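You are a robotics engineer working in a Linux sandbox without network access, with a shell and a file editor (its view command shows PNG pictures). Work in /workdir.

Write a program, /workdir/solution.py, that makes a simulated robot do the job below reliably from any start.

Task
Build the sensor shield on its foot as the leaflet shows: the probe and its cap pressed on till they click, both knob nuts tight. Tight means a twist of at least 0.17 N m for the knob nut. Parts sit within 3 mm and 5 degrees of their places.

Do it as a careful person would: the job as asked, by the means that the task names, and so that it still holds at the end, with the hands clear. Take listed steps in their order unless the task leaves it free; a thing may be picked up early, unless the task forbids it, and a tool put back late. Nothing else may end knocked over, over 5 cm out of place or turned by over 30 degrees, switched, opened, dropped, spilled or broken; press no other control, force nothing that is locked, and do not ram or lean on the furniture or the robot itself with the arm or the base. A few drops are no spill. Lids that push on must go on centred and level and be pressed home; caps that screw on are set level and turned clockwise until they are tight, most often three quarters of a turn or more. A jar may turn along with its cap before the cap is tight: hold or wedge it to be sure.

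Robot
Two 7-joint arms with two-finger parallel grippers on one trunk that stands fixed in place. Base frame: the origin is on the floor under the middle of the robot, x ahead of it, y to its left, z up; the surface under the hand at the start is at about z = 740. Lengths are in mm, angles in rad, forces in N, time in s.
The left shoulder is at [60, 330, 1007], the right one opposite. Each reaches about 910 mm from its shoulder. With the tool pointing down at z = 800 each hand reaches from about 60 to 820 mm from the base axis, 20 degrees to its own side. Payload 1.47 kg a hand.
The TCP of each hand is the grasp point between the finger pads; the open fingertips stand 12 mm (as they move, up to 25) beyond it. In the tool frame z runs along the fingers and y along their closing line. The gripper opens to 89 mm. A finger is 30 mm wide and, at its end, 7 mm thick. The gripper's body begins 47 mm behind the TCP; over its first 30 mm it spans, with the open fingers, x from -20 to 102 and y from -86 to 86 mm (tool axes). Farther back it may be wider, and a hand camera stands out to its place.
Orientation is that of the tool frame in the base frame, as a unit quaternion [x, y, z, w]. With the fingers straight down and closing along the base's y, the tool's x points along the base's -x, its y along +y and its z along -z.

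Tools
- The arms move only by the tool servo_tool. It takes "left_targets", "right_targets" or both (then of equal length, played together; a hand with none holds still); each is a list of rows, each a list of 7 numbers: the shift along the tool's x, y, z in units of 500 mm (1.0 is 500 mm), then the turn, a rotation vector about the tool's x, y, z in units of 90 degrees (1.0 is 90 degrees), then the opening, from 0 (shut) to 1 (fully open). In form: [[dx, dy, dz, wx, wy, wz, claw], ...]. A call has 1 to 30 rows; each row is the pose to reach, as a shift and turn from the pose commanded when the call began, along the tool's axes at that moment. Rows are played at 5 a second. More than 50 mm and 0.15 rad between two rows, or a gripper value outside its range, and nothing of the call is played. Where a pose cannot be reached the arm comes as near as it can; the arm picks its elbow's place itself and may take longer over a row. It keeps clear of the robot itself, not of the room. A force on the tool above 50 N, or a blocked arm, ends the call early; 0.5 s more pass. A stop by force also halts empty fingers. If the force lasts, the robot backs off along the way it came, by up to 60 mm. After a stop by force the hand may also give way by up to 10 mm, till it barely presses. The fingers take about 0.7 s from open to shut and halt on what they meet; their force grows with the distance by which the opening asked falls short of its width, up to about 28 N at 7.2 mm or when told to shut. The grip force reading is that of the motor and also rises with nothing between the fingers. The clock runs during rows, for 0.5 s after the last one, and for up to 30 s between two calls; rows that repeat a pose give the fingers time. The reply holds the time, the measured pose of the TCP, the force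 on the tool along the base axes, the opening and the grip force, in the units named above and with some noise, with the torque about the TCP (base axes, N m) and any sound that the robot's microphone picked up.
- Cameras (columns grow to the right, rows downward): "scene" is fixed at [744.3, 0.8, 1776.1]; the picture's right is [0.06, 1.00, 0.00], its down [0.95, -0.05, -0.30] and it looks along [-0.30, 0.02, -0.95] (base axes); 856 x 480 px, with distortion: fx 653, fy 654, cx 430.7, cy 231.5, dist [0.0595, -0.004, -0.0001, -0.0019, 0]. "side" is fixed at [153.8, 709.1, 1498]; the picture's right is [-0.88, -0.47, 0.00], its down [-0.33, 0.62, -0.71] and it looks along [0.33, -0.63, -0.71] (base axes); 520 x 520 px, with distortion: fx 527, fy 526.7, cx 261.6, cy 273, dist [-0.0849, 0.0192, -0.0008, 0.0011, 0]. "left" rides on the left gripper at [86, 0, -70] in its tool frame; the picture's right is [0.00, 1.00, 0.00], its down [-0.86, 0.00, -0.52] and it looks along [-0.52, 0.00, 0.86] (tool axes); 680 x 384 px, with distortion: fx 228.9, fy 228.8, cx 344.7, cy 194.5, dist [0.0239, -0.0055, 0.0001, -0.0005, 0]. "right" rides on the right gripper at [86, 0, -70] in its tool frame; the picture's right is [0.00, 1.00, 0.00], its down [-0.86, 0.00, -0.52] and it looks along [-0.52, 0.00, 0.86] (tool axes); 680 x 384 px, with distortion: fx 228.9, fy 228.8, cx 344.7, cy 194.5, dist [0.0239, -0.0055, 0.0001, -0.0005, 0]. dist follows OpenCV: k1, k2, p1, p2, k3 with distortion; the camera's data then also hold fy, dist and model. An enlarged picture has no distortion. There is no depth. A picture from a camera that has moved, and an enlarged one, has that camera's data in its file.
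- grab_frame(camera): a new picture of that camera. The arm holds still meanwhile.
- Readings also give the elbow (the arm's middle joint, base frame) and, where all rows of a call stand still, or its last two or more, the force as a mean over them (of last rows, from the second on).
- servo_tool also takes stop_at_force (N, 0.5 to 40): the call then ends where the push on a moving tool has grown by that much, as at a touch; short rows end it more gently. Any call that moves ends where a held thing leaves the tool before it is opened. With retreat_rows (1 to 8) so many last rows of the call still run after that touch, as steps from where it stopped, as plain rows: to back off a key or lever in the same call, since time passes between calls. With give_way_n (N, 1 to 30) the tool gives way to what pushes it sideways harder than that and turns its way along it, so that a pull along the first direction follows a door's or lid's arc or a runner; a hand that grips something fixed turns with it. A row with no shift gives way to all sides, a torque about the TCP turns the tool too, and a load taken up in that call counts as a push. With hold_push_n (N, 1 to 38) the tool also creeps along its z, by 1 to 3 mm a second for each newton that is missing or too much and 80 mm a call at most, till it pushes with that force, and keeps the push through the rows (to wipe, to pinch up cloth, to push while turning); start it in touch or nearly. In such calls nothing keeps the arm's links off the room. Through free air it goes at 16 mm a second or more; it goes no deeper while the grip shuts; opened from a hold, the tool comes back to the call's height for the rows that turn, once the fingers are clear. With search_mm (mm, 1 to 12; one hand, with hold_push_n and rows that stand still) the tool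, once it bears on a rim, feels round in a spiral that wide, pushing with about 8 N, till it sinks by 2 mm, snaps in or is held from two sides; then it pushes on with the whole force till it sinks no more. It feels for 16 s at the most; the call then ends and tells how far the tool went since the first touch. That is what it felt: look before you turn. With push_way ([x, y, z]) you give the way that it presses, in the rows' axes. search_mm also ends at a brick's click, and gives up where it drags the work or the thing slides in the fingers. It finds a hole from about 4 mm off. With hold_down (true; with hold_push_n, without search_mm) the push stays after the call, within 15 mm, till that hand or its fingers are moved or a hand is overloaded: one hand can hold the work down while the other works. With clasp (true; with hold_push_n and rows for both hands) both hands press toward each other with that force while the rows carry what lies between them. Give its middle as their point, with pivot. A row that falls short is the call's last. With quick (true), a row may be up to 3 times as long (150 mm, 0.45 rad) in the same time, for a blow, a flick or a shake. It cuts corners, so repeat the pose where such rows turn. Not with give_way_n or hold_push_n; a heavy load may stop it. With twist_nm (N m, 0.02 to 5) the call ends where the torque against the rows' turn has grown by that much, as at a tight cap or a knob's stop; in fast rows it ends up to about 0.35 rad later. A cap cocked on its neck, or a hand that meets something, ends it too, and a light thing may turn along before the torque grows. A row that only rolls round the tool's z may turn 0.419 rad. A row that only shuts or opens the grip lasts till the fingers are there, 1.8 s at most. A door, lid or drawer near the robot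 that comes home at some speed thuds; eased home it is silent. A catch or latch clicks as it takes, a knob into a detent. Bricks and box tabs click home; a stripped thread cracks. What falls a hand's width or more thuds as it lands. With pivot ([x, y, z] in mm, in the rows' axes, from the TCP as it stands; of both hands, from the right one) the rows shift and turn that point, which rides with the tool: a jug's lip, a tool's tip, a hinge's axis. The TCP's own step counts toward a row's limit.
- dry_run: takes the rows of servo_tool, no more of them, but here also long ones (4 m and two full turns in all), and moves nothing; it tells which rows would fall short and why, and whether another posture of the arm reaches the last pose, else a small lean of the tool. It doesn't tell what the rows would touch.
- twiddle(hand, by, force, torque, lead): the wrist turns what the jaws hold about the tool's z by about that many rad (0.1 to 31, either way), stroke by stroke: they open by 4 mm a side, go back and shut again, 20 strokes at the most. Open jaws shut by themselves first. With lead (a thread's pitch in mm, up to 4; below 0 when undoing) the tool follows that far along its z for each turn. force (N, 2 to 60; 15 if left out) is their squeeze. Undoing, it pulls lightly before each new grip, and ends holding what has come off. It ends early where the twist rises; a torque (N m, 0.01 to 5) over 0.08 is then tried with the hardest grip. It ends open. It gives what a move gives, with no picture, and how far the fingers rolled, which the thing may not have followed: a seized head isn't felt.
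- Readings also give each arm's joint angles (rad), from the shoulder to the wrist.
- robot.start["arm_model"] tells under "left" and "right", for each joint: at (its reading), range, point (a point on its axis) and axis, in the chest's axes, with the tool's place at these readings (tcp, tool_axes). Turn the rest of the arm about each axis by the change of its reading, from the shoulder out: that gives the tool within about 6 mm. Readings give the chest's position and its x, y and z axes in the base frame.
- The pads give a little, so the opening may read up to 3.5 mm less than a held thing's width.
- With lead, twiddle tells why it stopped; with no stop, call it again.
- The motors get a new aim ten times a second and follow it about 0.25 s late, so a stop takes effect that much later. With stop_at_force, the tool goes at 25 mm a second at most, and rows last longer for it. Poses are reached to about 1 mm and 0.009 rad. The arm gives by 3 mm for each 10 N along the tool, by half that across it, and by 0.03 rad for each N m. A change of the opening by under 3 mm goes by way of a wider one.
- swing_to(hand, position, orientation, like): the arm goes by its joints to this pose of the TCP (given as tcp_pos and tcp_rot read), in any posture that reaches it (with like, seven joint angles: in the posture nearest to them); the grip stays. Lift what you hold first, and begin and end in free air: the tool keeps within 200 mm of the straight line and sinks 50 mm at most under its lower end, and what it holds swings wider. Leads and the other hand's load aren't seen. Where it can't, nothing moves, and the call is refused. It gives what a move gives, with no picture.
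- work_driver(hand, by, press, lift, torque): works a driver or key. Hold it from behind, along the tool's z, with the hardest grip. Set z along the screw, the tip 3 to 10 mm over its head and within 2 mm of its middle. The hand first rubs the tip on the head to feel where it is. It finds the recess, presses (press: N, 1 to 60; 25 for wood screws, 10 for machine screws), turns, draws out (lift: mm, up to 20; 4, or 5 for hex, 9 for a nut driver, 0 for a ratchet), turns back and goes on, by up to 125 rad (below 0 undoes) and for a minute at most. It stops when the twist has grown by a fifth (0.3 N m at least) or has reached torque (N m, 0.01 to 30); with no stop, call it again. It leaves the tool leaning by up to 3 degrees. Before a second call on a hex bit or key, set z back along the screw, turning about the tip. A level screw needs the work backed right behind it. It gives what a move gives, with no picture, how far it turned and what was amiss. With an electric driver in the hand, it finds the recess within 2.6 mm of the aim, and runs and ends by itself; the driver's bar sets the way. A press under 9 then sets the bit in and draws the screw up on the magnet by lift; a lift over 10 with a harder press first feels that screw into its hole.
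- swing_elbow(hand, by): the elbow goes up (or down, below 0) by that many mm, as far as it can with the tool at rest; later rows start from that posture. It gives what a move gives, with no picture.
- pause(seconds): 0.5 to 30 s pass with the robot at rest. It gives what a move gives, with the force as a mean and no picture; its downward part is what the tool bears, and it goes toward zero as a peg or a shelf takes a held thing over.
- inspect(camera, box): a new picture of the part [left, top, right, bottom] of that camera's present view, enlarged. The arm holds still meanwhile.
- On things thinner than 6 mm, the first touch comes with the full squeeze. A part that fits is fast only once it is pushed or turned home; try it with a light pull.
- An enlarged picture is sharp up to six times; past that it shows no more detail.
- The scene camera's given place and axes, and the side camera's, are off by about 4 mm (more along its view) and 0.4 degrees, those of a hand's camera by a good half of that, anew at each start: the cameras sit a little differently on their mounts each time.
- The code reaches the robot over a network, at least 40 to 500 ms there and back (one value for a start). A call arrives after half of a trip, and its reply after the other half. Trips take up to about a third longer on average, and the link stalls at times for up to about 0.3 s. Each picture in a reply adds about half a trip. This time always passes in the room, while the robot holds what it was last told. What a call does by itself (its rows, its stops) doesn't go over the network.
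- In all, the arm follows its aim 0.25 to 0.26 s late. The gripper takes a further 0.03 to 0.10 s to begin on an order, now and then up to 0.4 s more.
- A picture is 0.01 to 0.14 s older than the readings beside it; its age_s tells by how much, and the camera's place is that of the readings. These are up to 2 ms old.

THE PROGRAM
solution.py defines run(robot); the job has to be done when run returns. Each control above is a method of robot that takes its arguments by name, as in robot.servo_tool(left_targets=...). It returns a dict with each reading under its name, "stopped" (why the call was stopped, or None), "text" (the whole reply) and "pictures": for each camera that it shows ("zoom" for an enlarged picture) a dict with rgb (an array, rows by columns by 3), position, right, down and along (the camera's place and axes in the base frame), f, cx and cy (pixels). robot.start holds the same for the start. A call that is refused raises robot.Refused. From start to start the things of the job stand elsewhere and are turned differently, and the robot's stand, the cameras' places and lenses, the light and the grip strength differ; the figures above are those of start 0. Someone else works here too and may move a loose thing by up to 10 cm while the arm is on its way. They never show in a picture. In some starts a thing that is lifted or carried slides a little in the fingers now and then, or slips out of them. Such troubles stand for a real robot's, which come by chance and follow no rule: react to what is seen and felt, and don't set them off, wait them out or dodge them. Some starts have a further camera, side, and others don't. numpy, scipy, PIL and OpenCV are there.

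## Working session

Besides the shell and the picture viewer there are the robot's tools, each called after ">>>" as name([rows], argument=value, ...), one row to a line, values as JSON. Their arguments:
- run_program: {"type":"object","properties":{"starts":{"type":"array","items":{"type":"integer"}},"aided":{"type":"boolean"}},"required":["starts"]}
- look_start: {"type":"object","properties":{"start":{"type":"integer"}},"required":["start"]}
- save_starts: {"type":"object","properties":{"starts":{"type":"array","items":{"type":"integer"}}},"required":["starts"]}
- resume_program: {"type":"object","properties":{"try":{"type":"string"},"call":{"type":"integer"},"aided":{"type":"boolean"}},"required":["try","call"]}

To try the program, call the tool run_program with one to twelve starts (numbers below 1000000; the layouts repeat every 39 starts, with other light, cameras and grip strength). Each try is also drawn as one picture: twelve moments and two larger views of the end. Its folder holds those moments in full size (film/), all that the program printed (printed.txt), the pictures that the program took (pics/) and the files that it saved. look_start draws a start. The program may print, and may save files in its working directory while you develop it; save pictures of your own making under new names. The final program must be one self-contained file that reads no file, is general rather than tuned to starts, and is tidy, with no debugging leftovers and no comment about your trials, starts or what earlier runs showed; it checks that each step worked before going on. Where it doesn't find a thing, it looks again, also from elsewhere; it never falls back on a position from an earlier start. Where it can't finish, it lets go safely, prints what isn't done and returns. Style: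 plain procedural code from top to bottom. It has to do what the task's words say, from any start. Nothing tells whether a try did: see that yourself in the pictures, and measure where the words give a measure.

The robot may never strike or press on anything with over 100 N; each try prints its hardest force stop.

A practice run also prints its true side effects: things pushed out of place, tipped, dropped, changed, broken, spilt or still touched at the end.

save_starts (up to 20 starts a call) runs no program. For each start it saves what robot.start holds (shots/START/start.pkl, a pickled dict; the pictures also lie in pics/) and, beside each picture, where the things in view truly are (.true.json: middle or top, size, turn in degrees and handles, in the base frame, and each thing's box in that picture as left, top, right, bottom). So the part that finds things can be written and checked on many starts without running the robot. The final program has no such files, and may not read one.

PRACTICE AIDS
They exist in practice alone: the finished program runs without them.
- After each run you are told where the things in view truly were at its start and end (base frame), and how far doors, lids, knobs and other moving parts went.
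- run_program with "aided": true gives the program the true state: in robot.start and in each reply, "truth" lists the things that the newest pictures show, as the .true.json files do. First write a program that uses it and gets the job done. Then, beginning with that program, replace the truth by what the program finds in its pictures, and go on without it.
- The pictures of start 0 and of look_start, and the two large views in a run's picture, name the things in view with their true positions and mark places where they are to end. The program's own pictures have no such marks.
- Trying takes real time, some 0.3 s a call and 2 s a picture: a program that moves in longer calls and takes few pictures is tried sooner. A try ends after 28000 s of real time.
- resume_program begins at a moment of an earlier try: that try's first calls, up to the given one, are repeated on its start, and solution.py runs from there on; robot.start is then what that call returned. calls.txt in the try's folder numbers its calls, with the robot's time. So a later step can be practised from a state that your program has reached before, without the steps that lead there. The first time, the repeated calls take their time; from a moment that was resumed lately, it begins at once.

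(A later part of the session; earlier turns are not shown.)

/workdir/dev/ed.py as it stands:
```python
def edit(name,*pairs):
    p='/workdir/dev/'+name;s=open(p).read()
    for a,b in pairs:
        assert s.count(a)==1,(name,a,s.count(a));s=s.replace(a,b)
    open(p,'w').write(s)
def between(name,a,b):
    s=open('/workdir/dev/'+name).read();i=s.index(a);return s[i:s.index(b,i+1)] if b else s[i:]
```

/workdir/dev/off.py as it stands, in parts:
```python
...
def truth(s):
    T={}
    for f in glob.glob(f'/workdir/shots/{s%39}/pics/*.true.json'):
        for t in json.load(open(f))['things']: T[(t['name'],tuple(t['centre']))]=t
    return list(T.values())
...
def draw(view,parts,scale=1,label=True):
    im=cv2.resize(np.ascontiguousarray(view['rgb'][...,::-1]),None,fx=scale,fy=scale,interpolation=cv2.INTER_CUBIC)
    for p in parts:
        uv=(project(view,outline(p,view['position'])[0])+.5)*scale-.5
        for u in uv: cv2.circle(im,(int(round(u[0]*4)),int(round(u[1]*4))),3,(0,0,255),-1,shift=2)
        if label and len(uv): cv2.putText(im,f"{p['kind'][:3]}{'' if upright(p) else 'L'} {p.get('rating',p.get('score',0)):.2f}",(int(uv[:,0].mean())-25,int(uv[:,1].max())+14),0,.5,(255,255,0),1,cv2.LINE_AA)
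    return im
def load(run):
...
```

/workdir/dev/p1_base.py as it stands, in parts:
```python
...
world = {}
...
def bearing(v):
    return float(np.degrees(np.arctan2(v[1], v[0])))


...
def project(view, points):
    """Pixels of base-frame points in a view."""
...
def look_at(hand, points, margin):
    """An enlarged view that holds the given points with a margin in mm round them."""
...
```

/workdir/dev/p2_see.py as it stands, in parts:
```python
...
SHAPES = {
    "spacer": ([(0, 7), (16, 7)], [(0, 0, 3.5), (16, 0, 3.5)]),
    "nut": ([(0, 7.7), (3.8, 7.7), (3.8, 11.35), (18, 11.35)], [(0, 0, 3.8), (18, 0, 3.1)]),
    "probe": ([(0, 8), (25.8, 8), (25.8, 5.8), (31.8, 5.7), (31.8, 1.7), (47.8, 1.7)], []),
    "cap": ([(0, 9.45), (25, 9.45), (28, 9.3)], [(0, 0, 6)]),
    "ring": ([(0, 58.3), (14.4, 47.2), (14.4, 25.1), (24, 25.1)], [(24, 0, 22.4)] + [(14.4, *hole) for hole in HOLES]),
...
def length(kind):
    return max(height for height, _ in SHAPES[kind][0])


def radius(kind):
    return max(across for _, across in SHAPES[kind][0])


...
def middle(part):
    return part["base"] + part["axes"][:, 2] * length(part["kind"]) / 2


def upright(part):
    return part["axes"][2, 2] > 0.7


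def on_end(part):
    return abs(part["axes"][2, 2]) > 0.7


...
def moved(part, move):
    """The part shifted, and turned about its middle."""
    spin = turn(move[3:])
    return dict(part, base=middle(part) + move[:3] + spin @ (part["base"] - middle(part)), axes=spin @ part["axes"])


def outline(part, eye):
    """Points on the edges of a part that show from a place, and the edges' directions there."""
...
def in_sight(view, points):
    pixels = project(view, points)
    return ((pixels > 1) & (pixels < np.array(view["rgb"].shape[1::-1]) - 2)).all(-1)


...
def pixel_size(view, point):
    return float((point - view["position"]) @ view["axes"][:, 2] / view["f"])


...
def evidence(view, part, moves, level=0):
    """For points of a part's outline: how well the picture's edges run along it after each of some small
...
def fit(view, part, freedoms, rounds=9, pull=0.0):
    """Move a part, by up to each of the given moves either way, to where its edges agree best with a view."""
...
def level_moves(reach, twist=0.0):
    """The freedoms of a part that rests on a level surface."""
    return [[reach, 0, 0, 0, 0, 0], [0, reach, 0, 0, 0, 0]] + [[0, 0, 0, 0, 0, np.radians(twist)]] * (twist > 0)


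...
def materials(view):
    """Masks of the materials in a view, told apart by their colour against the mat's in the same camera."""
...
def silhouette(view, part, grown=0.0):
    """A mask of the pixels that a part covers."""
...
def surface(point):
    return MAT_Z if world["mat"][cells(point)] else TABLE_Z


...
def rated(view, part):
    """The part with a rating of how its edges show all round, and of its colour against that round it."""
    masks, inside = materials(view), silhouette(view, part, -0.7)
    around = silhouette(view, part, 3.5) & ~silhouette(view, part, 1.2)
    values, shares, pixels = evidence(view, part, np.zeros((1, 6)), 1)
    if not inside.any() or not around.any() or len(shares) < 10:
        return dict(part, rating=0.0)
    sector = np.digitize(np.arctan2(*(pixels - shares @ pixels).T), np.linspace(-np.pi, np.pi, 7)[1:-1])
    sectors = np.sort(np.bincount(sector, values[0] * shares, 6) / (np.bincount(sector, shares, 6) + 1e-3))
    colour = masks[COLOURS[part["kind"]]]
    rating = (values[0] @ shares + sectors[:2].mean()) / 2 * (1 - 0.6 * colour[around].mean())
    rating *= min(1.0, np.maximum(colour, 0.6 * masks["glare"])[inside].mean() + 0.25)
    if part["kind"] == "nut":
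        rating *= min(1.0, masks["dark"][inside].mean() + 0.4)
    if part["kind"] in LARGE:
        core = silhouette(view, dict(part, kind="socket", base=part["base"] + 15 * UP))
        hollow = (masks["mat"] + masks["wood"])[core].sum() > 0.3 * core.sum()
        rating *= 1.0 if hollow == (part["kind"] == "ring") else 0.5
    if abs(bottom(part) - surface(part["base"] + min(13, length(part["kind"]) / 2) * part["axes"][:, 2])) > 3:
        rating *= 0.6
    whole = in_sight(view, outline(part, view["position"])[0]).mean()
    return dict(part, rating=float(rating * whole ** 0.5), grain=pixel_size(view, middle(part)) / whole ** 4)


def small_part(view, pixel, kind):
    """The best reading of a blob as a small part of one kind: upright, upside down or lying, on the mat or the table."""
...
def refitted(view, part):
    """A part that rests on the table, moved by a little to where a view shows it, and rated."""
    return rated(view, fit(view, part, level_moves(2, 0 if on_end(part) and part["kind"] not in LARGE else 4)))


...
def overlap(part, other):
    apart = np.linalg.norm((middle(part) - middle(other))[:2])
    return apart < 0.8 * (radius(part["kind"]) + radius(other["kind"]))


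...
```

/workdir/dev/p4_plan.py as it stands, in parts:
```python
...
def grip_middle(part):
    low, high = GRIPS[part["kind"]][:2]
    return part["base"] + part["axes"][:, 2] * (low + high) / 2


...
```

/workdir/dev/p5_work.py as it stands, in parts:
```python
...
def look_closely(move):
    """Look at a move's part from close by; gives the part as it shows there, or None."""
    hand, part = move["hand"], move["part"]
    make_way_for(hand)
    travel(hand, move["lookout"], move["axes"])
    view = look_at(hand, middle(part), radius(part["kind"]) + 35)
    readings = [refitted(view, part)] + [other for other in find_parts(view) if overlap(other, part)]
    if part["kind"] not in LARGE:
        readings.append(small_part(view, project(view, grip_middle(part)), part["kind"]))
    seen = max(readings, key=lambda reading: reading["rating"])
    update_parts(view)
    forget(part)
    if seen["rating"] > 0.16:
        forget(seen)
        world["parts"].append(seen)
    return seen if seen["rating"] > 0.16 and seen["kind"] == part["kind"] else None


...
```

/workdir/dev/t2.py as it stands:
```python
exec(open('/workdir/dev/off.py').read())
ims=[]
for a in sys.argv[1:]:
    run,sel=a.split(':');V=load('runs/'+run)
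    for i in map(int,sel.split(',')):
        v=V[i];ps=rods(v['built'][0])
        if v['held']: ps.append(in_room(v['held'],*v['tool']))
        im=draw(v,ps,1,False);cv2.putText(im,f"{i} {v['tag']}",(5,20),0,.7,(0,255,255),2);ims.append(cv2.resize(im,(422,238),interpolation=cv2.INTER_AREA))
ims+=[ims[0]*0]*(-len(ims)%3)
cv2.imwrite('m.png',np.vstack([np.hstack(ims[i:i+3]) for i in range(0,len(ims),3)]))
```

View /workdir/m.png

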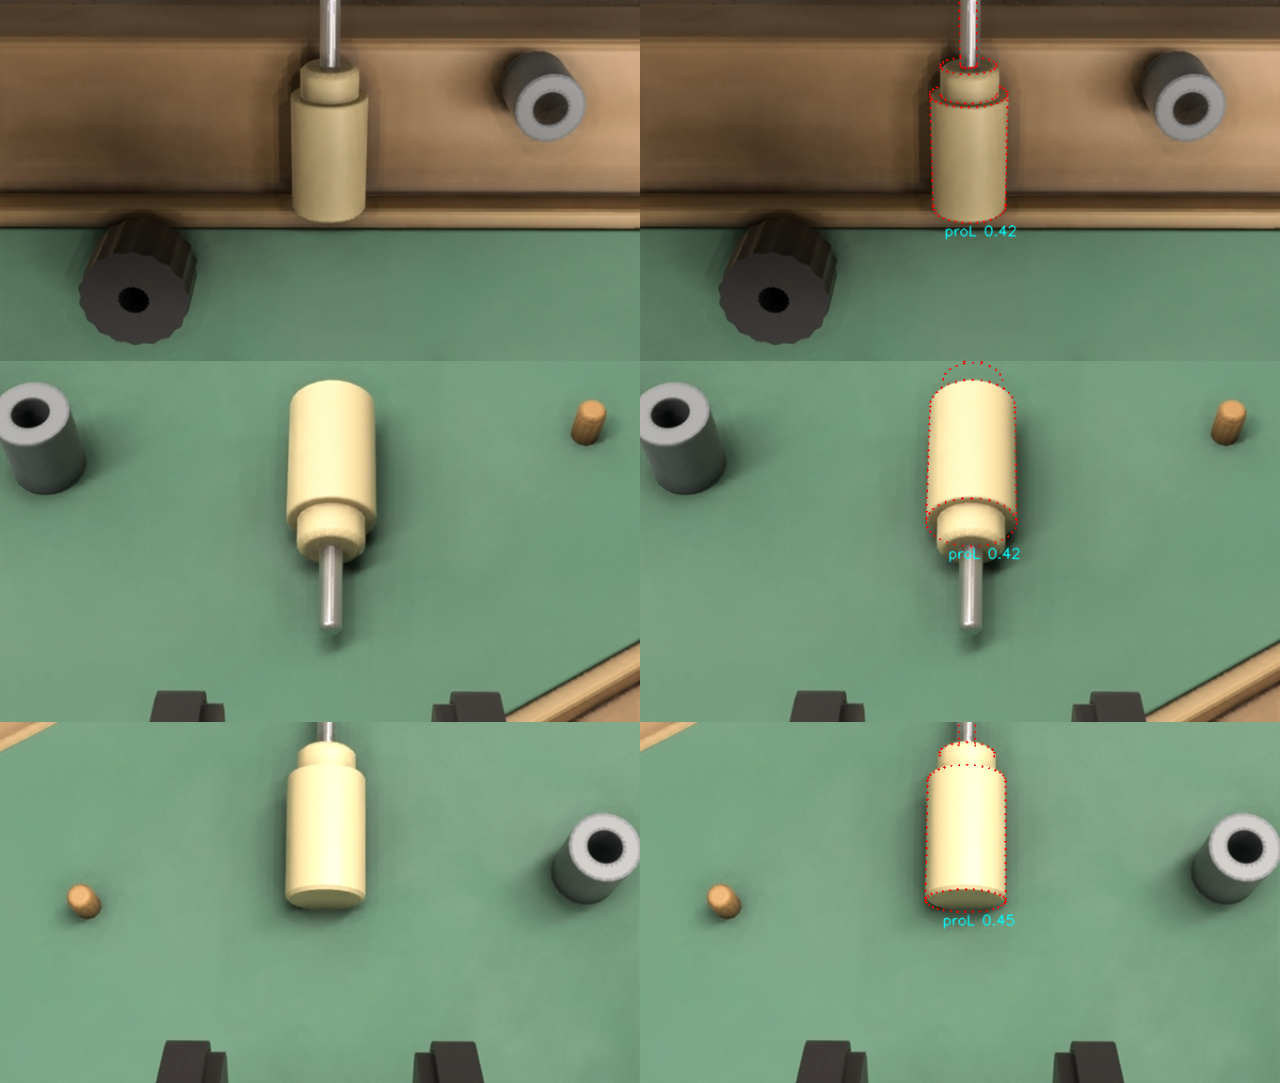

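```bash
cd /workdir; cat > dev/t9.py <<'E'
exec(open('/workdir/dev/off.py').read())
V=load('runs/017_start18')
ims=[]
for i in (21,23,31):
    v=V[i]
    old=[p for p in V[i]['known'] if p['kind']=='probe'][0]
    new=[p for p in V[i+1]['known'] if p['kind']=='probe'][0]
    for p in (refitted(v,old),fit(v,old,level_moves(3,8)),new):
        p=rated(v,p)
        masks, inside = materials(v), silhouette(v, p, -0.7)
        around = silhouette(v, p, 3.5) & ~silhouette(v, p, 1.2)
        values, shares, pixels = evidence(v, p, np.zeros((1, 6)), 1)
        print(i,middle(p),bearing(p['axes'][:,2]),p['rating'],values[0]@shares,masks['beige'][inside].mean(),masks['beige'][around].mean(),in_sight(v, outline(p, v["position"])[0]).mean(),v['rgb'].shape,pixel_size(v,middle(p)))
    ims.append(draw(v,[fit(v,old,level_moves(3,8))],2)[:,400:1000])
cv2.imwrite('m.png',np.hstack(ims))
E
python dev/t9.py
```

```text
21 [499.72 -50.89 759.  ] 150.4 0.3720936393727772 0.4517278048271821 0.7402669 0.0 1.0 (385, 680, 3) 0.16751735259181588
21 [499.71 -50.88 759.  ] 150.352 0.3703884177986903 0.45060272807732127 0.74036926 0.0 1.0 (385, 680, 3) 0.1675132906539226
21 [518.82 -61.85 759.  ] -30.163999999999998 0.41442078517190734 0.513692605814989 0.75246125 0.034211513 0.7899159663865546 (385, 680, 3) 0.17652423571706843
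23 [499.71 -50.62 759.  ] 150.39999999999998 0.3750210463008945 0.4547058797747842 0.8946915 0.0 1.0 (385, 680, 3) 0.16785975989954433
23 [499.69 -50.62 759.  ] 150.344 0.3743994343358322 0.45375057525364604 0.8943064 0.0 1.0 (385, 680, 3) 0.1678533397478186
23 [518.75 -61.51 759.  ] -30.163999999999998 0.41524065094230456 0.49783798389620565 0.92079806 0.035705898 0.8083333333333333 (385, 680, 3) 0.1769251077019482
31 [496.2 -39.2 759. ] 150.64000000000001 0.3868514827437631 0.4621888579057938 0.8701161 0.0 1.0 (385, 680, 3) 0.168901222680963
31 [496.2  -39.18 759.  ] 150.60800000000003 0.38844991149037 0.46255129507239123 0.87177885 0.0 1.0 (385, 680, 3) 0.16889662595328248
31 [515.32 -50.03 759.  ] -29.939999999999994 0.4104205401062585 0.4938615344606847 0.8890998 0.035957698 0.825 (385, 680, 3) 0.17786109311572085
```

View /workdir/m.png

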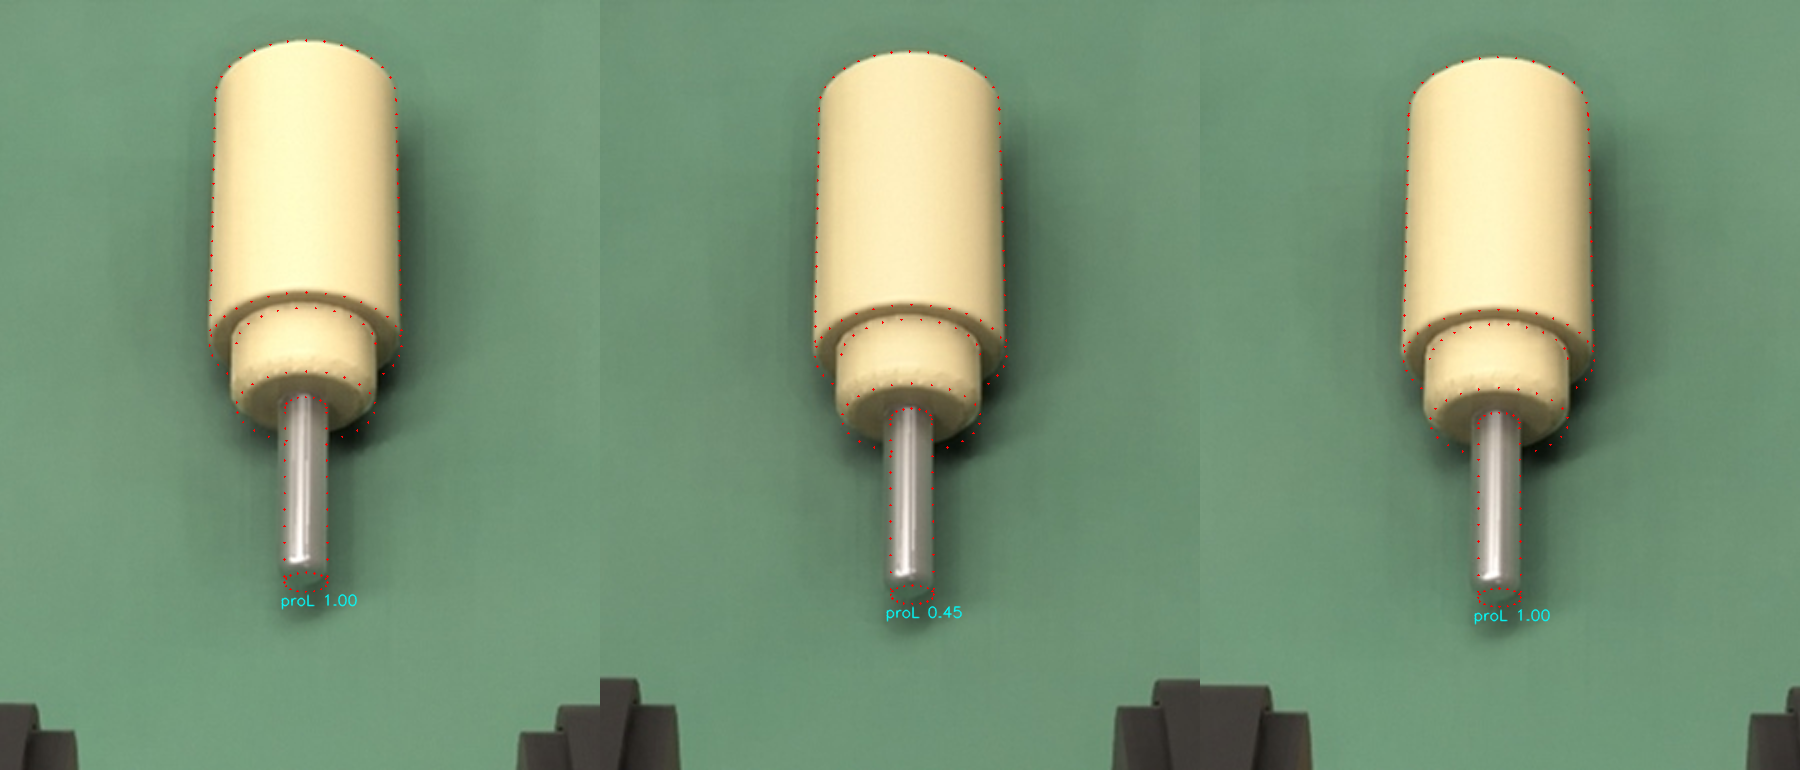

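```bash
cd /workdir; cat > dev/t9.py <<'E'
exec(open('/workdir/dev/off.py').read())
V=load('runs/017_start18')
cases=[]
for i in (18,21,22,23,24,31,32,36):
    v=V[i]
    c=[p for j in (i,i+1) for p in V[j]['known'] if p['kind']=='probe' and (bearing(p['axes'][:,2])>100 or bearing(p['axes'][:,2])<-100)]
    cases.append((v,c[0]))
for run in ('017_start5','017_start7','017_start1','017_start2'):
    W=load('runs/'+run);v=W[18]
    c=[p for p in W[19]['known'] if p['kind']=='probe']
    if c and v['tag']=='look_closely': cases.append((v,c[0]))
world['mat'][:]=False
def prof(x): return ([(0,x[0]),(x[1],x[0]),(x[1],x[2]),(x[3],x[2]),(x[4],x[5]),(x[4],x[6]),(x[7],x[6]),(x[8],0.6)],[])
def score(x):
    SHAPES['probe']=prof(x)
    return np.mean([fit(v,p,level_moves(1.0))['score'] for v,p in cases])
print(np.mean([fit(v,p,level_moves(1.0))['score'] for v,p in cases]),len(cases))
x=np.array([8,25.8,5.8,30.8,31.8,5,2,46,47.8]);best=score(x);print(best)
for step in (0.4,0.2,0.1):
  for _ in range(2):
    for k in range(len(x)):
        for d in (step,-step):
            y=x.copy();y[k]+=d;s=score(y)
            if s>best: x,best=y,s;break
  print(x,best)
E
time python dev/t9.py
```

```text
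0.5459387033279822 12
0.5003289225757542
[ 8.  25.   5.8 30.8 31.4  5.   2.  46.8 47.4] 0.5510364088569416
[ 8.  25.2  6.  30.8 31.4  5.   2.  46.8 47.6] 0.5722950732737035
[ 8.  25.3  6.  30.8 31.4  5.   2.  46.8 47.5] 0.572571242034308
real	0m7.182s
user	0m7.229s
sys	0m0.140s
```

```bash
cd /workdir; cat >> dev/t9.py <<'E'
for name,pr in dict(old=[(0, 8), (25.8, 8), (25.8, 5.8), (31.8, 5.7), (31.8, 1.7), (47.8, 1.7)],
    a=[(0,8),(25.4,8),(25.4,6),(31,6),(31,2),(47,2)],
    b=[(0,8),(25.4,8),(25.4,6),(30.8,6),(31.5,2),(47,2)],
    c=[(0,8),(25.4,8),(25.4,5.9),(31.2,5.9),(31.2,2),(46.5,2),(48,0.1)],
    d=[(0,8),(25.4,8),(25.4,6),(30.8,6),(31.4,5),(31.4,2),(47,2)]).items():
    SHAPES['probe']=(pr,[])
    out=[]
    for v,p in cases:
        t=fit(v,p,level_moves(1.0))
        if on_end(p): out.append(f"{t['score']:.2f}");continue
        r=moved(t,np.r_[-t['axes'][:,2]*22,0,0,np.pi]);r=fit(v,r,level_moves(5))
        out.append(f"{t['score']:.2f}/{r['score']:.2f}")
    print(name,*out)
E
sed -i 's/^for step in (0.4,0.2,0.1)/for step in ()/' dev/t9.py; python dev/t9.py
```

```text
0.5459387033279822 12
0.5003289225757542
old 0.62/0.42 0.48/0.62 0.63/0.38 0.47/0.60 0.64/0.40 0.47/0.59 0.63/0.40 0.65/0.42 0.53 0.47 0.53 0.41
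a 0.52/0.37 0.58/0.57 0.66/0.39 0.59/0.55 0.65/0.36 0.59/0.55 0.64/0.36 0.64/0.37 0.61 0.51 0.62 0.45
b 0.55/0.37 0.59/0.57 0.65/0.39 0.61/0.55 0.64/0.36 0.61/0.54 0.64/0.36 0.62/0.36 0.64 0.53 0.64 0.47
c 0.50/0.37 0.49/0.57 0.66/0.38 0.53/0.57 0.65/0.35 0.53/0.56 0.64/0.36 0.65/0.36 0.53 0.45 0.55 0.40
d 0.55/0.36 0.59/0.57 0.67/0.38 0.60/0.56 0.67/0.36 0.60/0.55 0.64/0.36 0.65/0.36 0.58 0.50 0.61 0.47
```

```bash
cd /workdir; cat > dev/t9.py <<'E'
exec(open('/workdir/dev/off.py').read())
V=load('runs/017_start18')
T=truth(18)
for i in (22,27,28,29,33,42):
    print(i,[(p['kind'],on_end(p),middle(p).round(),round(p['rating'],2)) for p in V[i]['known'] if not any(overlap(p,q) for q in V[18]['known'])])
E
python dev/t9.py; cat dev/t_find.py
```

```text
22 [('probe', np.False_, array([519., -62., 759.]), 0.42)]
27 [('spacer', np.True_, array([527., -85., 759.]), 0.59), ('probe', np.False_, array([501., -51., 759.]), 0.46)]
28 [('spacer', np.True_, array([482., -91., 759.]), 0.61), ('spacer', np.True_, array([527., -85., 759.]), 0.59), ('probe', np.False_, array([519., -62., 759.]), 0.41)]
29 [('spacer', np.True_, array([482., -91., 759.]), 0.64), ('probe', np.False_, array([500., -51., 759.]), 0.38)]
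33 [('spacer', np.True_, array([483., -91., 759.]), 0.64), ('probe', np.False_, array([497., -39., 759.]), 0.46)]
42 [('spacer', np.True_, array([482., -91., 759.]), 0.63), ('probe', np.False_, array([516., -50., 759.]), 0.42)]
exec(open('/workdir/dev/off.py').read())
names={'shield spacer':'spacer','louvre ring':'ring','shield roof':'roof','temperature probe':'probe'}
for s in map(int,sys.argv[1:]):
    setup(s);V=pickle.load(open(f'runs/010_start{s}/views.pkl','rb'));t=time.time();map_mat(V)
    ims=[];al=[]
    for v in V:
        P=find_parts(v);al+=P;ims.append(draw(v,P,1.3))
    mont(ims,2,f'/tmp/f{s}.png')
    al=distinct(sorted(al,key=lambda p:-p['rating']));out=[];low=[]
    for T in truth(s):
        m=[p for p in al if np.linalg.norm((middle(p)-T['centre'])[:2])<8]
        if not m: out.append(f"MISS {names[T['name']]} {T['centre']}");continue
        p=m[0];al=[q for q in al if q is not p];low.append(p['rating'])
        if p['kind']!=names[T['name']] or upright(p)!=(T['tilt']<45): out.append(f"WRONG {p['kind']} {upright(p)} {T['centre']}")
        elif not upright(p):
            e=(bearing(p['axes'][:,2])-T['yaw'])%180-90
            if abs(e)>8: out.append(f'yaw {e:.0f}')
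        elif p['kind'] in LARGE:
            e=(bearing(p['axes'][:,0])-T['yaw']+90)%180-90
            if abs(e)>3: out.append(f'ryaw {e:.0f}')
    print(s,f'{time.time()-t:.0f}s',np.sort(low)[:3],out,' | '.join(f"{p['kind']}{'' if upright(p) else 'L'} {middle(p)[:2].round()} {p['rating']:.2f}" for p in al))
```

```bash
cd /workdir; cat > /tmp/e.py <<'E'
exec(open('/workdir/dev/ed.py').read())
edit('p2_see.py',
('"probe": ([(0, 8), (25.8, 8), (25.8, 5.8), (31.8, 5.7), (31.8, 1.7), (47.8, 1.7)], []),','"probe": ([(0, 8), (25.4, 8), (25.4, 6), (30.8, 6), (31.5, 2), (47, 2)], []),'),
('''def upright(part):''','''def bulk(part):
    """The middle of a part's body, which for the probe leaves out its thin tip."""
    return part["base"] + part["axes"][:, 2] * min(13.0, length(part["kind"]) / 2)


def upright(part):'''),
('''    if part["kind"] == "nut":
        rating *= min(1.0, masks["dark"][inside].mean() + 0.4)
''','''    if part["kind"] == "nut":
        rating *= min(1.0, masks["dark"][inside].mean() + 0.4)
    if part["kind"] == "probe":
        rating *= max(0.6, 1 - 2 * masks["mat"][inside].mean())
'''),
('surface(part["base"] + min(13, length(part["kind"]) / 2) * part["axes"][:, 2])','surface(bulk(part))'),
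('apart = np.linalg.norm((middle(part) - middle(other))[:2])','apart = np.linalg.norm((bulk(part) - bulk(other))[:2])'))
edit('p5_work.py',
('view = look_at(hand, middle(part), radius(part["kind"]) + 35)','view = look_at(hand, bulk(part), radius(part["kind"]) + 35)'),
('small_part(view, project(view, grip_middle(part)), part["kind"])','small_part(view, project(view, bulk(part)), part["kind"])'))
E
python /tmp/e.py
cat > dev/t9.py <<'E'
exec(open('/workdir/dev/off.py').read())
for run,ids in (('017_start18',(18,21,22,23,24,31,32,36)),):
  V=load('runs/'+run)
  for i in ids:
    v=V[i]
    p=[p for j in (i,i+1) for p in V[j]['known'] if p['kind']=='probe' and (bearing(p['axes'][:,2])>100 or bearing(p['axes'][:,2])<-100)][0]
    t=refitted(v,p)
    r=moved(t,np.r_[-t['axes'][:,2]*22,0,0,np.pi]);r=rated(v,fit(v,r,level_moves(5)))
    s=small_part(v,project(v,bulk(p)),'probe')
    print(i,round(t['rating'],2),round(r['rating'],2),round(bearing(s['axes'][:,2])),round(s['rating'],2))
E
python dev/t9.py; (python dev/t_find.py 10 14 16 17 19 21 & python dev/t_find.py 33 34 36 37 4 6; wait)
```

```text
18 0.43 0.29 -179 0.43
21 0.41 0.33 150 0.41
22 0.45 0.11 150 0.45
23 0.42 0.33 150 0.42
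24 0.46 0.1 150 0.46
31 0.42 0.32 150 0.42
32 0.48 0.11 150 0.48
36 0.45 0.11 150 0.46Traceback (most recent call last):
  File "/workdir/dev/t_find.py", line 7, in <module>
    P=find_parts(v);al+=P;ims.append(draw(v,P,1.3))
  File "/workdir/dev/p2_see.py", line 346, in find_parts
    found = [large_part(view, pixel, kind) for pixel in blobs(view, "grey", (30, 52), (64, 72), 0.45) for kind in LARGE]
             ~~~~~~~~~~^^^^^^^^^^^^^^^^^^^
  File "/workdir/dev/p2_see.py", line 337, in large_part
    part = fit(view, standing(kind, resting(view, pixel, 8) - UP * 8), level_moves(10))
  File "/workdir/dev/p2_see.py", line 172, in fit
    values, shares, _ = evidence(view, part, grid @ freedoms, level)
                        ~~~~~~~~^^^^^^^^^^^^^^^^^^^^^^^^^^^^^^^^^^^^
  File "/workdir/dev/p2_see.py", line 150, in evidence
    shown = in_sight(view, points) & past_fingers(view, points) & past_mat(view, points)
                                     ~~~~~~~~~~~~^^^^^^^^^^^^^^
  File "/workdir/dev/p2_see.py", line 113, in past_fingers
    gap, tip = view["picture"]["opening"] / 2 - 0.4, fingertip(view["picture"]["opening"])
               ~~~~~~~~~~~~~~~^^^^^^^^^^^
KeyError: 'opening'
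Traceback (most recent call last):
  File "/workdir/dev/t_find.py", line 7, in <module>
    P=find_parts(v);al+=P;ims.append(draw(v,P,1.3))
  File "/workdir/dev/p2_see.py", line 346, in find_parts
    found = [large_part(view, pixel, kind) for pixel in blobs(view, "grey", (30, 52), (64, 72), 0.45) for kind in LARGE]
             ~~~~~~~~~~^^^^^^^^^^^^^^^^^^^
  File "/workdir/dev/p2_see.py", line 337, in large_part
    part = fit(view, standing(kind, resting(view, pixel, 8) - UP * 8), level_moves(10))
  File "/workdir/dev/p2_see.py", line 172, in fit
    values, shares, _ = evidence(view, part, grid @ freedoms, level)
                        ~~~~~~~~^^^^^^^^^^^^^^^^^^^^^^^^^^^^^^^^^^^^
  File "/workdir/dev/p2_see.py", line 150, in evidence
    shown = in_sight(view, points) & past_fingers(view, points) & past_mat(view, points)
                                     ~~~~~~~~~~~~^^^^^^^^^^^^^^
  File "/workdir/dev/p2_see.py", line 113, in past_fingers
    gap, tip = view["picture"]["opening"] / 2 - 0.4, fingertip(view["picture"]["opening"])
               ~~~~~~~~~~~~~~~^^^^^^^^^^^
KeyError: 'opening'
```

```bash
cd /workdir; grep -A70 'PRESS cap' runs/017_start7/o.txt | grep '^   \(up\|down\|lower\)' | awk '{printf "%s %s %s%s%s %s | ", $1,$3,$8,$9,$10,$NF} END {print ""}' | fold -w 200; echo;  grep -A70 'PRESS cap' runs/017_start5/o.txt | grep '^   \(up\|down\|lower\)' | sed 's/xy.*F //; s/T .*w//' | tr -s ' ' | tr '\n' '|' | fold -w 200
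```

```text
lower 1.10 [0.2,-0.3,-0.3] 18.4 | down 1.10 [0.4,-0.1,0.5] 18.4 | down 1.10 [0.3,0.4,3.1] 18.4 | down 1.00 [0.6,0.3,4.6] 18.4 | down 1.00 [-0.6,-1.1,4.6] 18.4 | down 1.00 [-0.8,-0.5,4.6] 18.4 | down 0
.70 [-1.3,-3.3,6.6] 18.4 | down 0.70 [-1.5,-0.4,6.1] 18.4 | down 0.70 [-3.0,-2.1,6.8] 18.4 | down 0.60 [-2.9,-3.1,9.6] 18.4 | down 0.60 [-1.1,-1.5,9.0] 18.4 | down 0.60 [-2.3,-1.3,9.4] 18.4 | down -0.
30 [-2.7,-1.2,8.9] snap | down -0.40 [-3.5,-2.1,11.6] 18.4 | down -0.50 [-4.4,-2.5,11.3] 18.4 | up -0.50 [-2.4,-2.0,12.6] 18.4 | up -0.60 [-2.0,-1.1,9.8] 18.4 | up -0.70 [-2.2,-1.4,8.2] 18.4 | up -0.7
0 [-0.8,-0.3,7.4] 18.4 | up -0.80 [-2.9,-1.4,8.2] 18.4 | up -0.80 [-0.9,0.6,5.8] 18.4 | up -1.00 [0.3,1.8,4.3] 18.4 | up -1.00 [1.2,1.9,2.4] 18.4 | up -1.00 [1.4,2.2,2.1] 18.4 | up -1.00 [2.5,2.7,1.4]
 18.4 | up -1.00 [1.8,2.6,0.3] 18.4 | up -1.00 [2.3,4.5,-1.4] 18.4 | up -1.00 [0.8,1.8,-0.8] pop | up 3.70 [0.4,-0.3,-0.3] 18.4 | down 1.96 [-0.3,-0.7,0.5] 18.4 | down 0.96 [0.4,-0.5,0.3] 18.4 | down 
0.96 [0.1,0.6,-0.4] 18.4 | down -0.34 [-0.8,0.0,-0.9] 18.4 | down -0.54 F[0.3,-0.4, 18.4 | down -0.63 [1.7,1.5,2.6] 18.4 | down -0.83 F[0.0,0.5, 18.4 | down -1.63 F[-0.3,-0.9, 18.4 | down -1.63 F[-0.5
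,0.3, 18.4 | down -1.64 F[-0.2,-0.8, 18.4 | down -1.73 F[-0.4,-0.6, 18.4 | down -1.73 F[0.7,-0.2, 18.4 | down -1.73 F[0.7,0.6, 18.4 | down -1.73 F[-0.8,-0.4, 18.4 | 

 lower h 3.48 [0.1, -0.3, 1.7] 18.4 | down h 2.98 [-0.3, -0.6, 2.0] 18.4 | down h 0.89 [0.1, -2.7, 0.8] 18.4 | down h 0.38 [0.0, -1.4, -1.0] 18.4 | down h 0.08 [0.6, -0.9, 0.9] 18.4 | down h -0.01 [-0
.8, -3.2, 2.4] 18.4 | down h -0.02 [0.6, -1.2, 2.8] 18.4 | down h -0.02 [-0.1, -1.9, 3.0] 18.4 | down h -0.11 [-2.4, -3.0, 5.2] 18.4 | down h -0.12 [-0.8, -2.2, 5.2] 18.4 | down h -0.12 [-3.0, -3.3, 5
.9] 18.4 | down h -0.22 [-2.9, -3.9, 6.7] 18.4 | down h -0.22 [-3.3, -3.2, 8.9] 18.4 | down h -0.22 [-3.9, -5.2, 8.5] 18.4 | down h -0.32 [-2.0, -4.2, 9.2] 18.4 | up h -0.32 [-3.0, -4.3, 10.2] 18.4 | 
up h -0.22 [-2.3, -4.6, 8.6] 18.4 | up h -0.22 [-1.9, -4.2, 7.0] 18.4 | up h -0.22 [-1.0, -2.8, 7.3] 18.4 | up h -0.22 [-2.8, -3.2, 6.3] 18.4 | up h -0.22 [-3.3, -2.8, 5.7] 18.4 | up h -0.12 [-0.8, -2
.1, 4.5] 18.4 | up h -0.12 [-0.9, -1.8, 3.1] 18.4 | up h -0.02 [1.9, -0.6, 3.0] 18.4 | up h -0.02 [0.5, -0.7, 0.8] 18.4 | up h -0.02 [1.4, -0.9, 0.6] 18.4 | up h 0.78 [0.7, -0.5, -0.4] 18.4 | up h 1.8
8 [0.6, -1.2, -0.7] 18.4 | up h 1.78 [-0.8, 0.4, -0.4] 18.4 | up h 2.88 [0.5, -0.4, -0.6] 18.4 | up h 3.88 [-0.1, 0.6, 0.0] 18.4 | up h 3.68 [-0.3, 0.0, -0.9] 18.4 | up h 4.88 [-0.6, 0.1, 0.4] 18.4 | 
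up h 5.98 [-1.1, 0.2, 0.4] 18.4 | up h 6.98 [0.1, -0.2, 0.0] 18.4 | up h 6.88 [-0.8, 0.5, -0.5] 18.4 | up h 7.98 [-0.3, -0.4, -0.1] 18.4 | up h 8.88 [-0.5, -0.4, 0.4] 18.4 | up h 8.78 [0.7, -0.3, 0.3]
 18.4 | up h 12.08 [-0.1, 0.0, -0.2] 18.4 | down h 11.83 [0.0, 0.6, -0.3] 18.4 | down h 10.53 [-0.2, 0.0, 0.6] 18.4 | down h 9.73 [1.0, -0.3, -0.4] 18.4 | down h 9.83 [0.0, 0.5, 0.1] 18.4 | down h 8.5
3 [-0.2, -0.3, 0.0] 18.4 | down h 7.53 [0.1, 0.5, -0.6] 18.4 | down h 7.63 [0.6, 0.0, -0.7] 18.4 | down h 6.63 [-0.1, 0.8, -0.6] 18.4 | down h 5.63 [0.3, -0.6, -0.6] 18.4 | down h 5.73 [-0.6, -0.3, -0
.3] 18.4 | down h 4.53 [-1.1, -0.3, 0.0] 18.4 | down h 3.53 [-0.2, 1.1, 0.8] 18.4 | down h 3.63 [0.3, 0.1, -0.7] 18.4 | down h 2.53 [-0.5, 0.4, 0.2] 18.4 |
```

```bash
cd /workdir; grep -o "'heard': '[^']*'" runs/01[3-7]*/o.txt | sort | uniq -c | awk '{$1=$1};1' | tr '\n' ';'; echo; grep -h "heard" runs/016*/o.txt runs/014*/o.txt | grep -v "'snap'" | cut -c1-250
```

```text
1 runs/014_start0/o.txt:'heard': 'pop';2 runs/014_start0/o.txt:'heard': 'snap';1 runs/014_start21/o.txt:'heard': 'pop';3 runs/014_start21/o.txt:'heard': 'snap';1 runs/014_start21/o.txt:'heard': 'thud';2 runs/014_start37/o.txt:'heard': 'snap';2 runs/016_start14/o.txt:'heard': 'snap';1 runs/016_start2/o.txt:'heard': 'snap';1 runs/016_start2/o.txt:'heard': 'snap, pop';2 runs/016_start3/o.txt:'heard': 'snap';1 runs/016_start37/o.txt:'heard': 'snap';1 runs/016_start37/o.txt:'heard': 'snap, pop';2 runs/016_start4/o.txt:'heard': 'snap';1 runs/017_start1/o.txt:'heard': 'pop';2 runs/017_start1/o.txt:'heard': 'snap';1 runs/017_start2/o.txt:'heard': 'pop';3 runs/017_start2/o.txt:'heard': 'snap';1 runs/017_start37/o.txt:'heard': 'pop, pop';4 runs/017_start37/o.txt:'heard': 'snap';1 runs/017_start5/o.txt:'heard': 'snap';1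 runs/017_start7/o.txt:'heard': 'pop';2 runs/017_start7/o.txt:'heard': 'snap';
   > press_on<put<do_step [199.8, 91] [581.3  20.3 826. ] F [-3.0, -4.8, 9.9] T [-0.24, 0.17, 0.02] w 18.2  {'went': [0.3, 1.1, -2.6], 'heard': 'snap, pop'}
   > press_on<put<do_step [214.8, 88] [629.6 172.  829.8] F [-1.1, -1.8, 9.8] T [-0.14, 0.08, 0.0] w 18.8  {'went': [-0.6, 0.5, -2.3], 'heard': 'snap, pop'}
   > press_on<put<do_step [164.5, 76] [528.9  71.2 830.4] F [-0.5, -0.4, 1.8] T [0.0, 0.01, 0.0] w 18.6 stopped in row 1 (right hand): the force on the tool changed by as much as was asked; the commanded pose now lies on the row's line, as far  {'hea
   > press_on<put<do_step [177.3, 75] [480.6 -29.7 828.2] F [-1.2, 0.0, 3.1] T [-0.01, 0.03, -0.01] w 18.2 stopped in row 1 (right hand): the force on the tool changed by as much as was asked; the commanded pose now lies on the row's line, as far  {'
   > screw_on<put<do_step [1049.9, 483] [472.9 -75.9 883.7] F [-0.2, 0.0, 1.0] T [0.02, -0.03, 0.05] w 0.0 the grip shut on nothing {'heard': 'thud', 'fingers rolled': 0.0, 'strokes': 0}
      ['heard: thud', 'fingers rolled: 0.0', 'strokes: 0', 'stopped: the grip shut on nothing']
```

```bash
cd /workdir; grep -v '^settle\|^seen_in' runs/016_start14/o.txt | tail -62 | cut -c1-240
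```

```text
shift_foot t1318 c753 v154  [-0.04  0.09] 0.06 -> [533.22 122.01] 91.6
peck t1328 c763 v155 off [-0.8 -1.1  1.6] F [0.4, -1.6, 0.2] w 15.5
thread_on t1329 c764 v155 off [-0.6 -1.   1.2] F [-0.7, -2.1, 1.2] w 15.5
sits_right t1331 c767 v156 True
do_step t1331 c767 v156 checkpoint 17 built 18 real 2216

look_closely t1340 c771 v157 nut [469.4  24.4 760. ] 0.46 -> nut [469.7  24.4 760. ] 0.44 n2
line_up t1340 c771 v157 left nut [469.7  24.4 760. ] 0.44 way [15  0  0 10] -> screw yaw 60 tilt 0 cost 1.8
pick_up t1353 c782 v158 w 21.8 held [-0.3 -0.1 32.1]
shift_foot t1356 c785 v159  [-0.06 -0.49] 0.00 -> [533.16 121.52] 91.6
   > lower<peck<screw_on [1365.2, 795] [531.8 158.7 897.4] F [0.3, -0.7, 0.5] T [0.0, 0.01, 0.05] w 21.8 row 1: FORCE {}
peck t1365 c795 v160 off [-0.1  0.3  6.3] F [0.3, -0.7, 0.5] w 21.8
   > twiddle<screw_on<put [1433.0, 796] [531.8 159.1 894.7] F [-0.5, 0.4, 0.4] T [0.0, 0.01, 0.0] w 33.5  {'fingers rolled': 19.722, 'strokes': 7}
   > twiddle<screw_on<put [1507.0, 797] [531.8 160.  891.7] F [0.9, 0.0, 0.1] T [-0.01, 0.02, -0.03] w 32.4 the twist at the wrist rose to the torque asked for {'fingers rolled': 18.012, 'strokes': 8}
   > tighten<screw_on<put [1515.9, 799] [532.  158.7 890.2] F [0.7, -0.4, 0.7] T [-0.03, -0.05, -0.12] w 21.2 row 24: the torque grew by the amount asked {}
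tighten t1516 c799 v160 0.9305024306590041 T [-0.03, -0.05, -0.12] F [0.7, -0.4, 0.7] [531.97 158.66 890.24]
   > tighten<screw_on<put [1519.4, 801] [532.1 158.8 890. ] F [-0.4, 0.7, -0.3] T [-0.01, -0.09, -0.04] w 21.2 row 11: the torque grew by the amount asked {}
tighten t1519 c801 v160 0.03554636062202558 T [-0.01, -0.09, -0.04] F [-0.4, 0.7, -0.3] [532.07 158.76 890.04]
shift_foot t1519 c801 v160  [-0.05  0.26] 0.00 -> [533.1  121.78] 91.6
screw_on t1519 c801 v160 off [ 0.1  0.8 -1.1] F [-0.4, 0.7, -0.3] w 21.2
sits_right t1522 c804 v161 True
do_step t1522 c804 v161 checkpoint 18 built 19 real 2870

look_closely t1529 c807 v162 nutL-169 [327.7 -81.1 751.4] 0.26 -> nutL-168 [326.9 -81.  751.4] 0.34 n1
line_up t1529 c807 v162 left nutL-168 [326.9 -81.  751.4] 0.34 way [ 12. -20. -16.  10.] -> rest yaw 120 tilt 70 cost 6.0
pick_up t1542 c812 v163 w 21.3 held [-17.    0.   25.7]
 TROUBLE in set_down [1549.2, 816] the nut has shifted too far in the fingers
set_down t1566 c828 v165 off [-0.4 -0.3 -1.5] F [-0.1, 1.6, 0.3] w 21.3
look_closely t1584 c835 v167 nutL178 [506.3 -80.6 762.4] 0.33 -> nutL-0 [502.5 -80.8 762.4] 0.32 n1
look_closely t1592 c837 v168 nutL-0 [502.5 -80.8 762.4] 0.32 -> nutL-0 [503.3 -80.3 762.4] 0.42 n1
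line_up t1592 c837 v168 left nutL-0 [503.3 -80.3 762.4] 0.42 way [180. -20. -16.  10.] -> rest yaw 120 tilt 70 cost 6.2
pick_up t1600 c842 v169 w 21.2 held [-15.6  -0.   25.4]
 TROUBLE in set_down [1609.0, 846] the nut has shifted too far in the fingers
set_down t1628 c859 v171 off [ 0.  -0.5 -0.5] F [0.0, 0.3, 2.0] w 21.2
look_closely t1649 c866 v173 nutL0 [504.7 -80.3 762.4] 0.33 -> nutL-0 [505.  -80.4 762.4] 0.44 n1
line_up t1649 c866 v173 left nutL-0 [505.  -80.4 762.4] 0.44 way [180. -20. -16.  10.] -> rest yaw 120 tilt 70 cost 6.2
pick_up t1658 c871 v174 w 21.6 held [-16.5  -0.   25.8]
   > lower<set_down<put [1673.4, 883] [495.9 -64.3 775.8] F [0.8, 0.4, 0.4] T [0.0, -0.02, 0.02] w 21.6 row 1: FORCE {}
set_down t1673 c883 v175 off [ 0.3 -0.2  0.5] F [0.8, 0.4, 0.4] w 21.6
look_closely t1683 c889 v176 nut [505. -80. 760.] 1.00 -> nut [505.1 -80.8 760. ] 0.42 n1
line_up t1683 c889 v176 left nut [505.1 -80.8 760. ] 0.42 way [ 0  0  0 10] -> screw yaw 0 tilt 0 cost 1.8
pick_up t1691 c894 v177 w 22.9 held [ 0.2 -0.2 33.6]
shift_foot t1694 c897 v178  [0.76 0.63] -0.25 -> [533.86 122.41] 91.4
   > lower<peck<screw_on [1700.6, 903] [535.1  85.3 898.9] F [-1.0, 0.6, 0.0] T [0.02, -0.01, 0.02] w 22.9 row 1: FORCE {}
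peck t1701 c903 v179 off [ 0.3 -0.2  6.3] F [-1.0, 0.6, 0.0] w 22.9
   > twiddle<screw_on<put [1759.4, 904] [534.7  85.4 896.3] F [-0.2, 0.2, 0.1] T [0.0, 0.0, 0.0] w 34.6  {'fingers rolled': 15.708, 'strokes': 6}
   > twiddle<screw_on<put [1827.2, 905] [534.7  85.4 893.8] F [0.9, -0.6, -0.5] T [-0.03, 0.02, -0.02] w 34.6  {'fingers rolled': 19.024, 'strokes': 7}
   > twiddle<screw_on<put [1858.4, 906] [535.   85.2 893.3] F [0.7, 0.2, -1.2] T [0.02, -0.01, 0.02] w 34.6 the twist at the wrist rose to the torque asked for {'fingers rolled': 3.211, 'strokes': 4}
   > tighten<screw_on<put [1866.8, 908] [535.6  83.2 891.7] F [-1.0, -0.3, 0.9] T [0.03, 0.04, -0.17] w 21.1 row 23: the torque grew by the amount asked {}
tighten t1867 c908 v179 0.8905747155262433 T [0.03, 0.04, -0.17] F [-1.0, -0.3, 0.9] [535.6   83.16 891.75]
   > tighten<screw_on<put [1870.3, 910] [535.7  83.  891.7] F [0.2, -0.1, -0.5] T [0.07, -0.09, -0.12] w 21.1 row 11: the torque grew by the amount asked {}
tighten t1870 c910 v179 0.03470263303579949 T [0.07, -0.09, -0.12] F [0.2, -0.1, -0.5] [535.7   82.96 891.75]
shift_foot t1870 c910 v179  [ 0.96 -2.46] 0.00 -> [534.83 119.95] 91.4
screw_on t1870 c910 v179 off [ 0.  -0.4 -0.9] F [0.2, -0.1, -0.5] w 21.1
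sits_right t1873 c913 v180 True
do_step t1873 c913 v180 checkpoint 19 built 20 real 3566

shift_foot t1881 c918 v181  [-0.97  1.76] -0.05 -> [533.86 121.71] 91.3
   > tighten<_recheck<run [1891.0, 922] [532.9 158.9 886.5] F [0.3, 0.2, 0.7] T [0.03, -0.04, -0.15] w 21.2 row 20: the torque grew by the amount asked {}
tighten t1891 c922 v181 0.6077136300282245 T [0.03, -0.04, -0.15] F [0.3, 0.2, 0.7] [532.91 158.88 886.47]
RECHECK 0.6077136300282245
real 3609 sim [1896.1, 925]
```

```bash
cd /workdir; grep -A22 'line_up t1529' runs/016_start14/o.txt | cut -c1-200; python dev/t2.py 016_start14:163,164,165,169,170,175
```

```text
line_up t1529 c807 v162 left nutL-168 [326.9 -81.  751.4] 0.34 way [ 12. -20. -16.  10.] -> rest yaw 120 tilt 70 cost 6.0
settle t1538 c808 v162  [-0.2 -0.4  0.3] [-0. -3. -2.] n0
settle t1540 c809 v162  [-0.4 -0.2 -0. ] [-0. -3. -2.] n0
seen_in_hand t1541 c811 v163  d [ 0.  0. -0.] rot [ 0. -0. -0.] score 0.28 offset [1.31 0.24 0.95]
pick_up t1542 c812 v163 w 21.3 held [-17.    0.   25.7]
seen_in_hand t1549 c816 v164  d [-6.1 -0.2  1.9] rot [-0.  -9.9  0. ] score 0.38 offset [ 0.52  0.61 -0.19]
 TROUBLE in set_down [1549.2, 816] the nut has shifted too far in the fingers
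seen_in_hand t1558 c820 v165  d [ 0.1 -0.   0.6] rot [ 0. -0. -0.] score 0.20 offset [ 0.87 -0.    0.81]
settle t1566 c827 v165  [-0.7 -0.2  0. ] [-7.  3. -3.] n6
set_down t1566 c828 v165 off [-0.4 -0.3 -1.5] F [-0.1, 1.6, 0.3] w 21.3
look_closely t1584 c835 v167 nutL178 [506.3 -80.6 762.4] 0.33 -> nutL-0 [502.5 -80.8 762.4] 0.32 n1
look_closely t1592 c837 v168 nutL-0 [502.5 -80.8 762.4] 0.32 -> nutL-0 [503.3 -80.3 762.4] 0.42 n1
line_up t1592 c837 v168 left nutL-0 [503.3 -80.3 762.4] 0.42 way [180. -20. -16.  10.] -> rest yaw 120 tilt 70 cost 6.2
settle t1597 c838 v168  [-0.2  0.   0.4] [-1.  3.  2.] n0
settle t1598 c839 v168  [-0.6  0.4 -0.1] [-1.  3.  2.] n0
seen_in_hand t1599 c841 v169  d [ 0.1 -0.  -0. ] rot [ 0.  0. -0.] score 0.35 offset [ 0.96 -0.04  0.88]
pick_up t1600 c842 v169 w 21.2 held [-15.6  -0.   25.4]
seen_in_hand t1609 c846 v170  d [ 1.   0.  -0.3] rot [-0.  -3.3  0. ] score 0.38 offset [1.18 0.37 0.54]
 TROUBLE in set_down [1609.0, 846] the nut has shifted too far in the fingers
seen_in_hand t1620 c851 v171  d [ 0.1 -0.2  0.2] rot [-0. -0.  0.] score 0.30 offset [0.33 0.02 0.06]
settle t1627 c858 v171  [-0.5 -0.1  0.1] [-3. -0.  1.] n6
set_down t1628 c859 v171 off [ 0.  -0.5 -0.5] F [0.0, 0.3, 2.0] w 21.2
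look_closely t1649 c866 v173 nutL0 [504.7 -80.3 762.4] 0.33 -> nutL-0 [505.  -80.4 762.4] 0.44 n1
```

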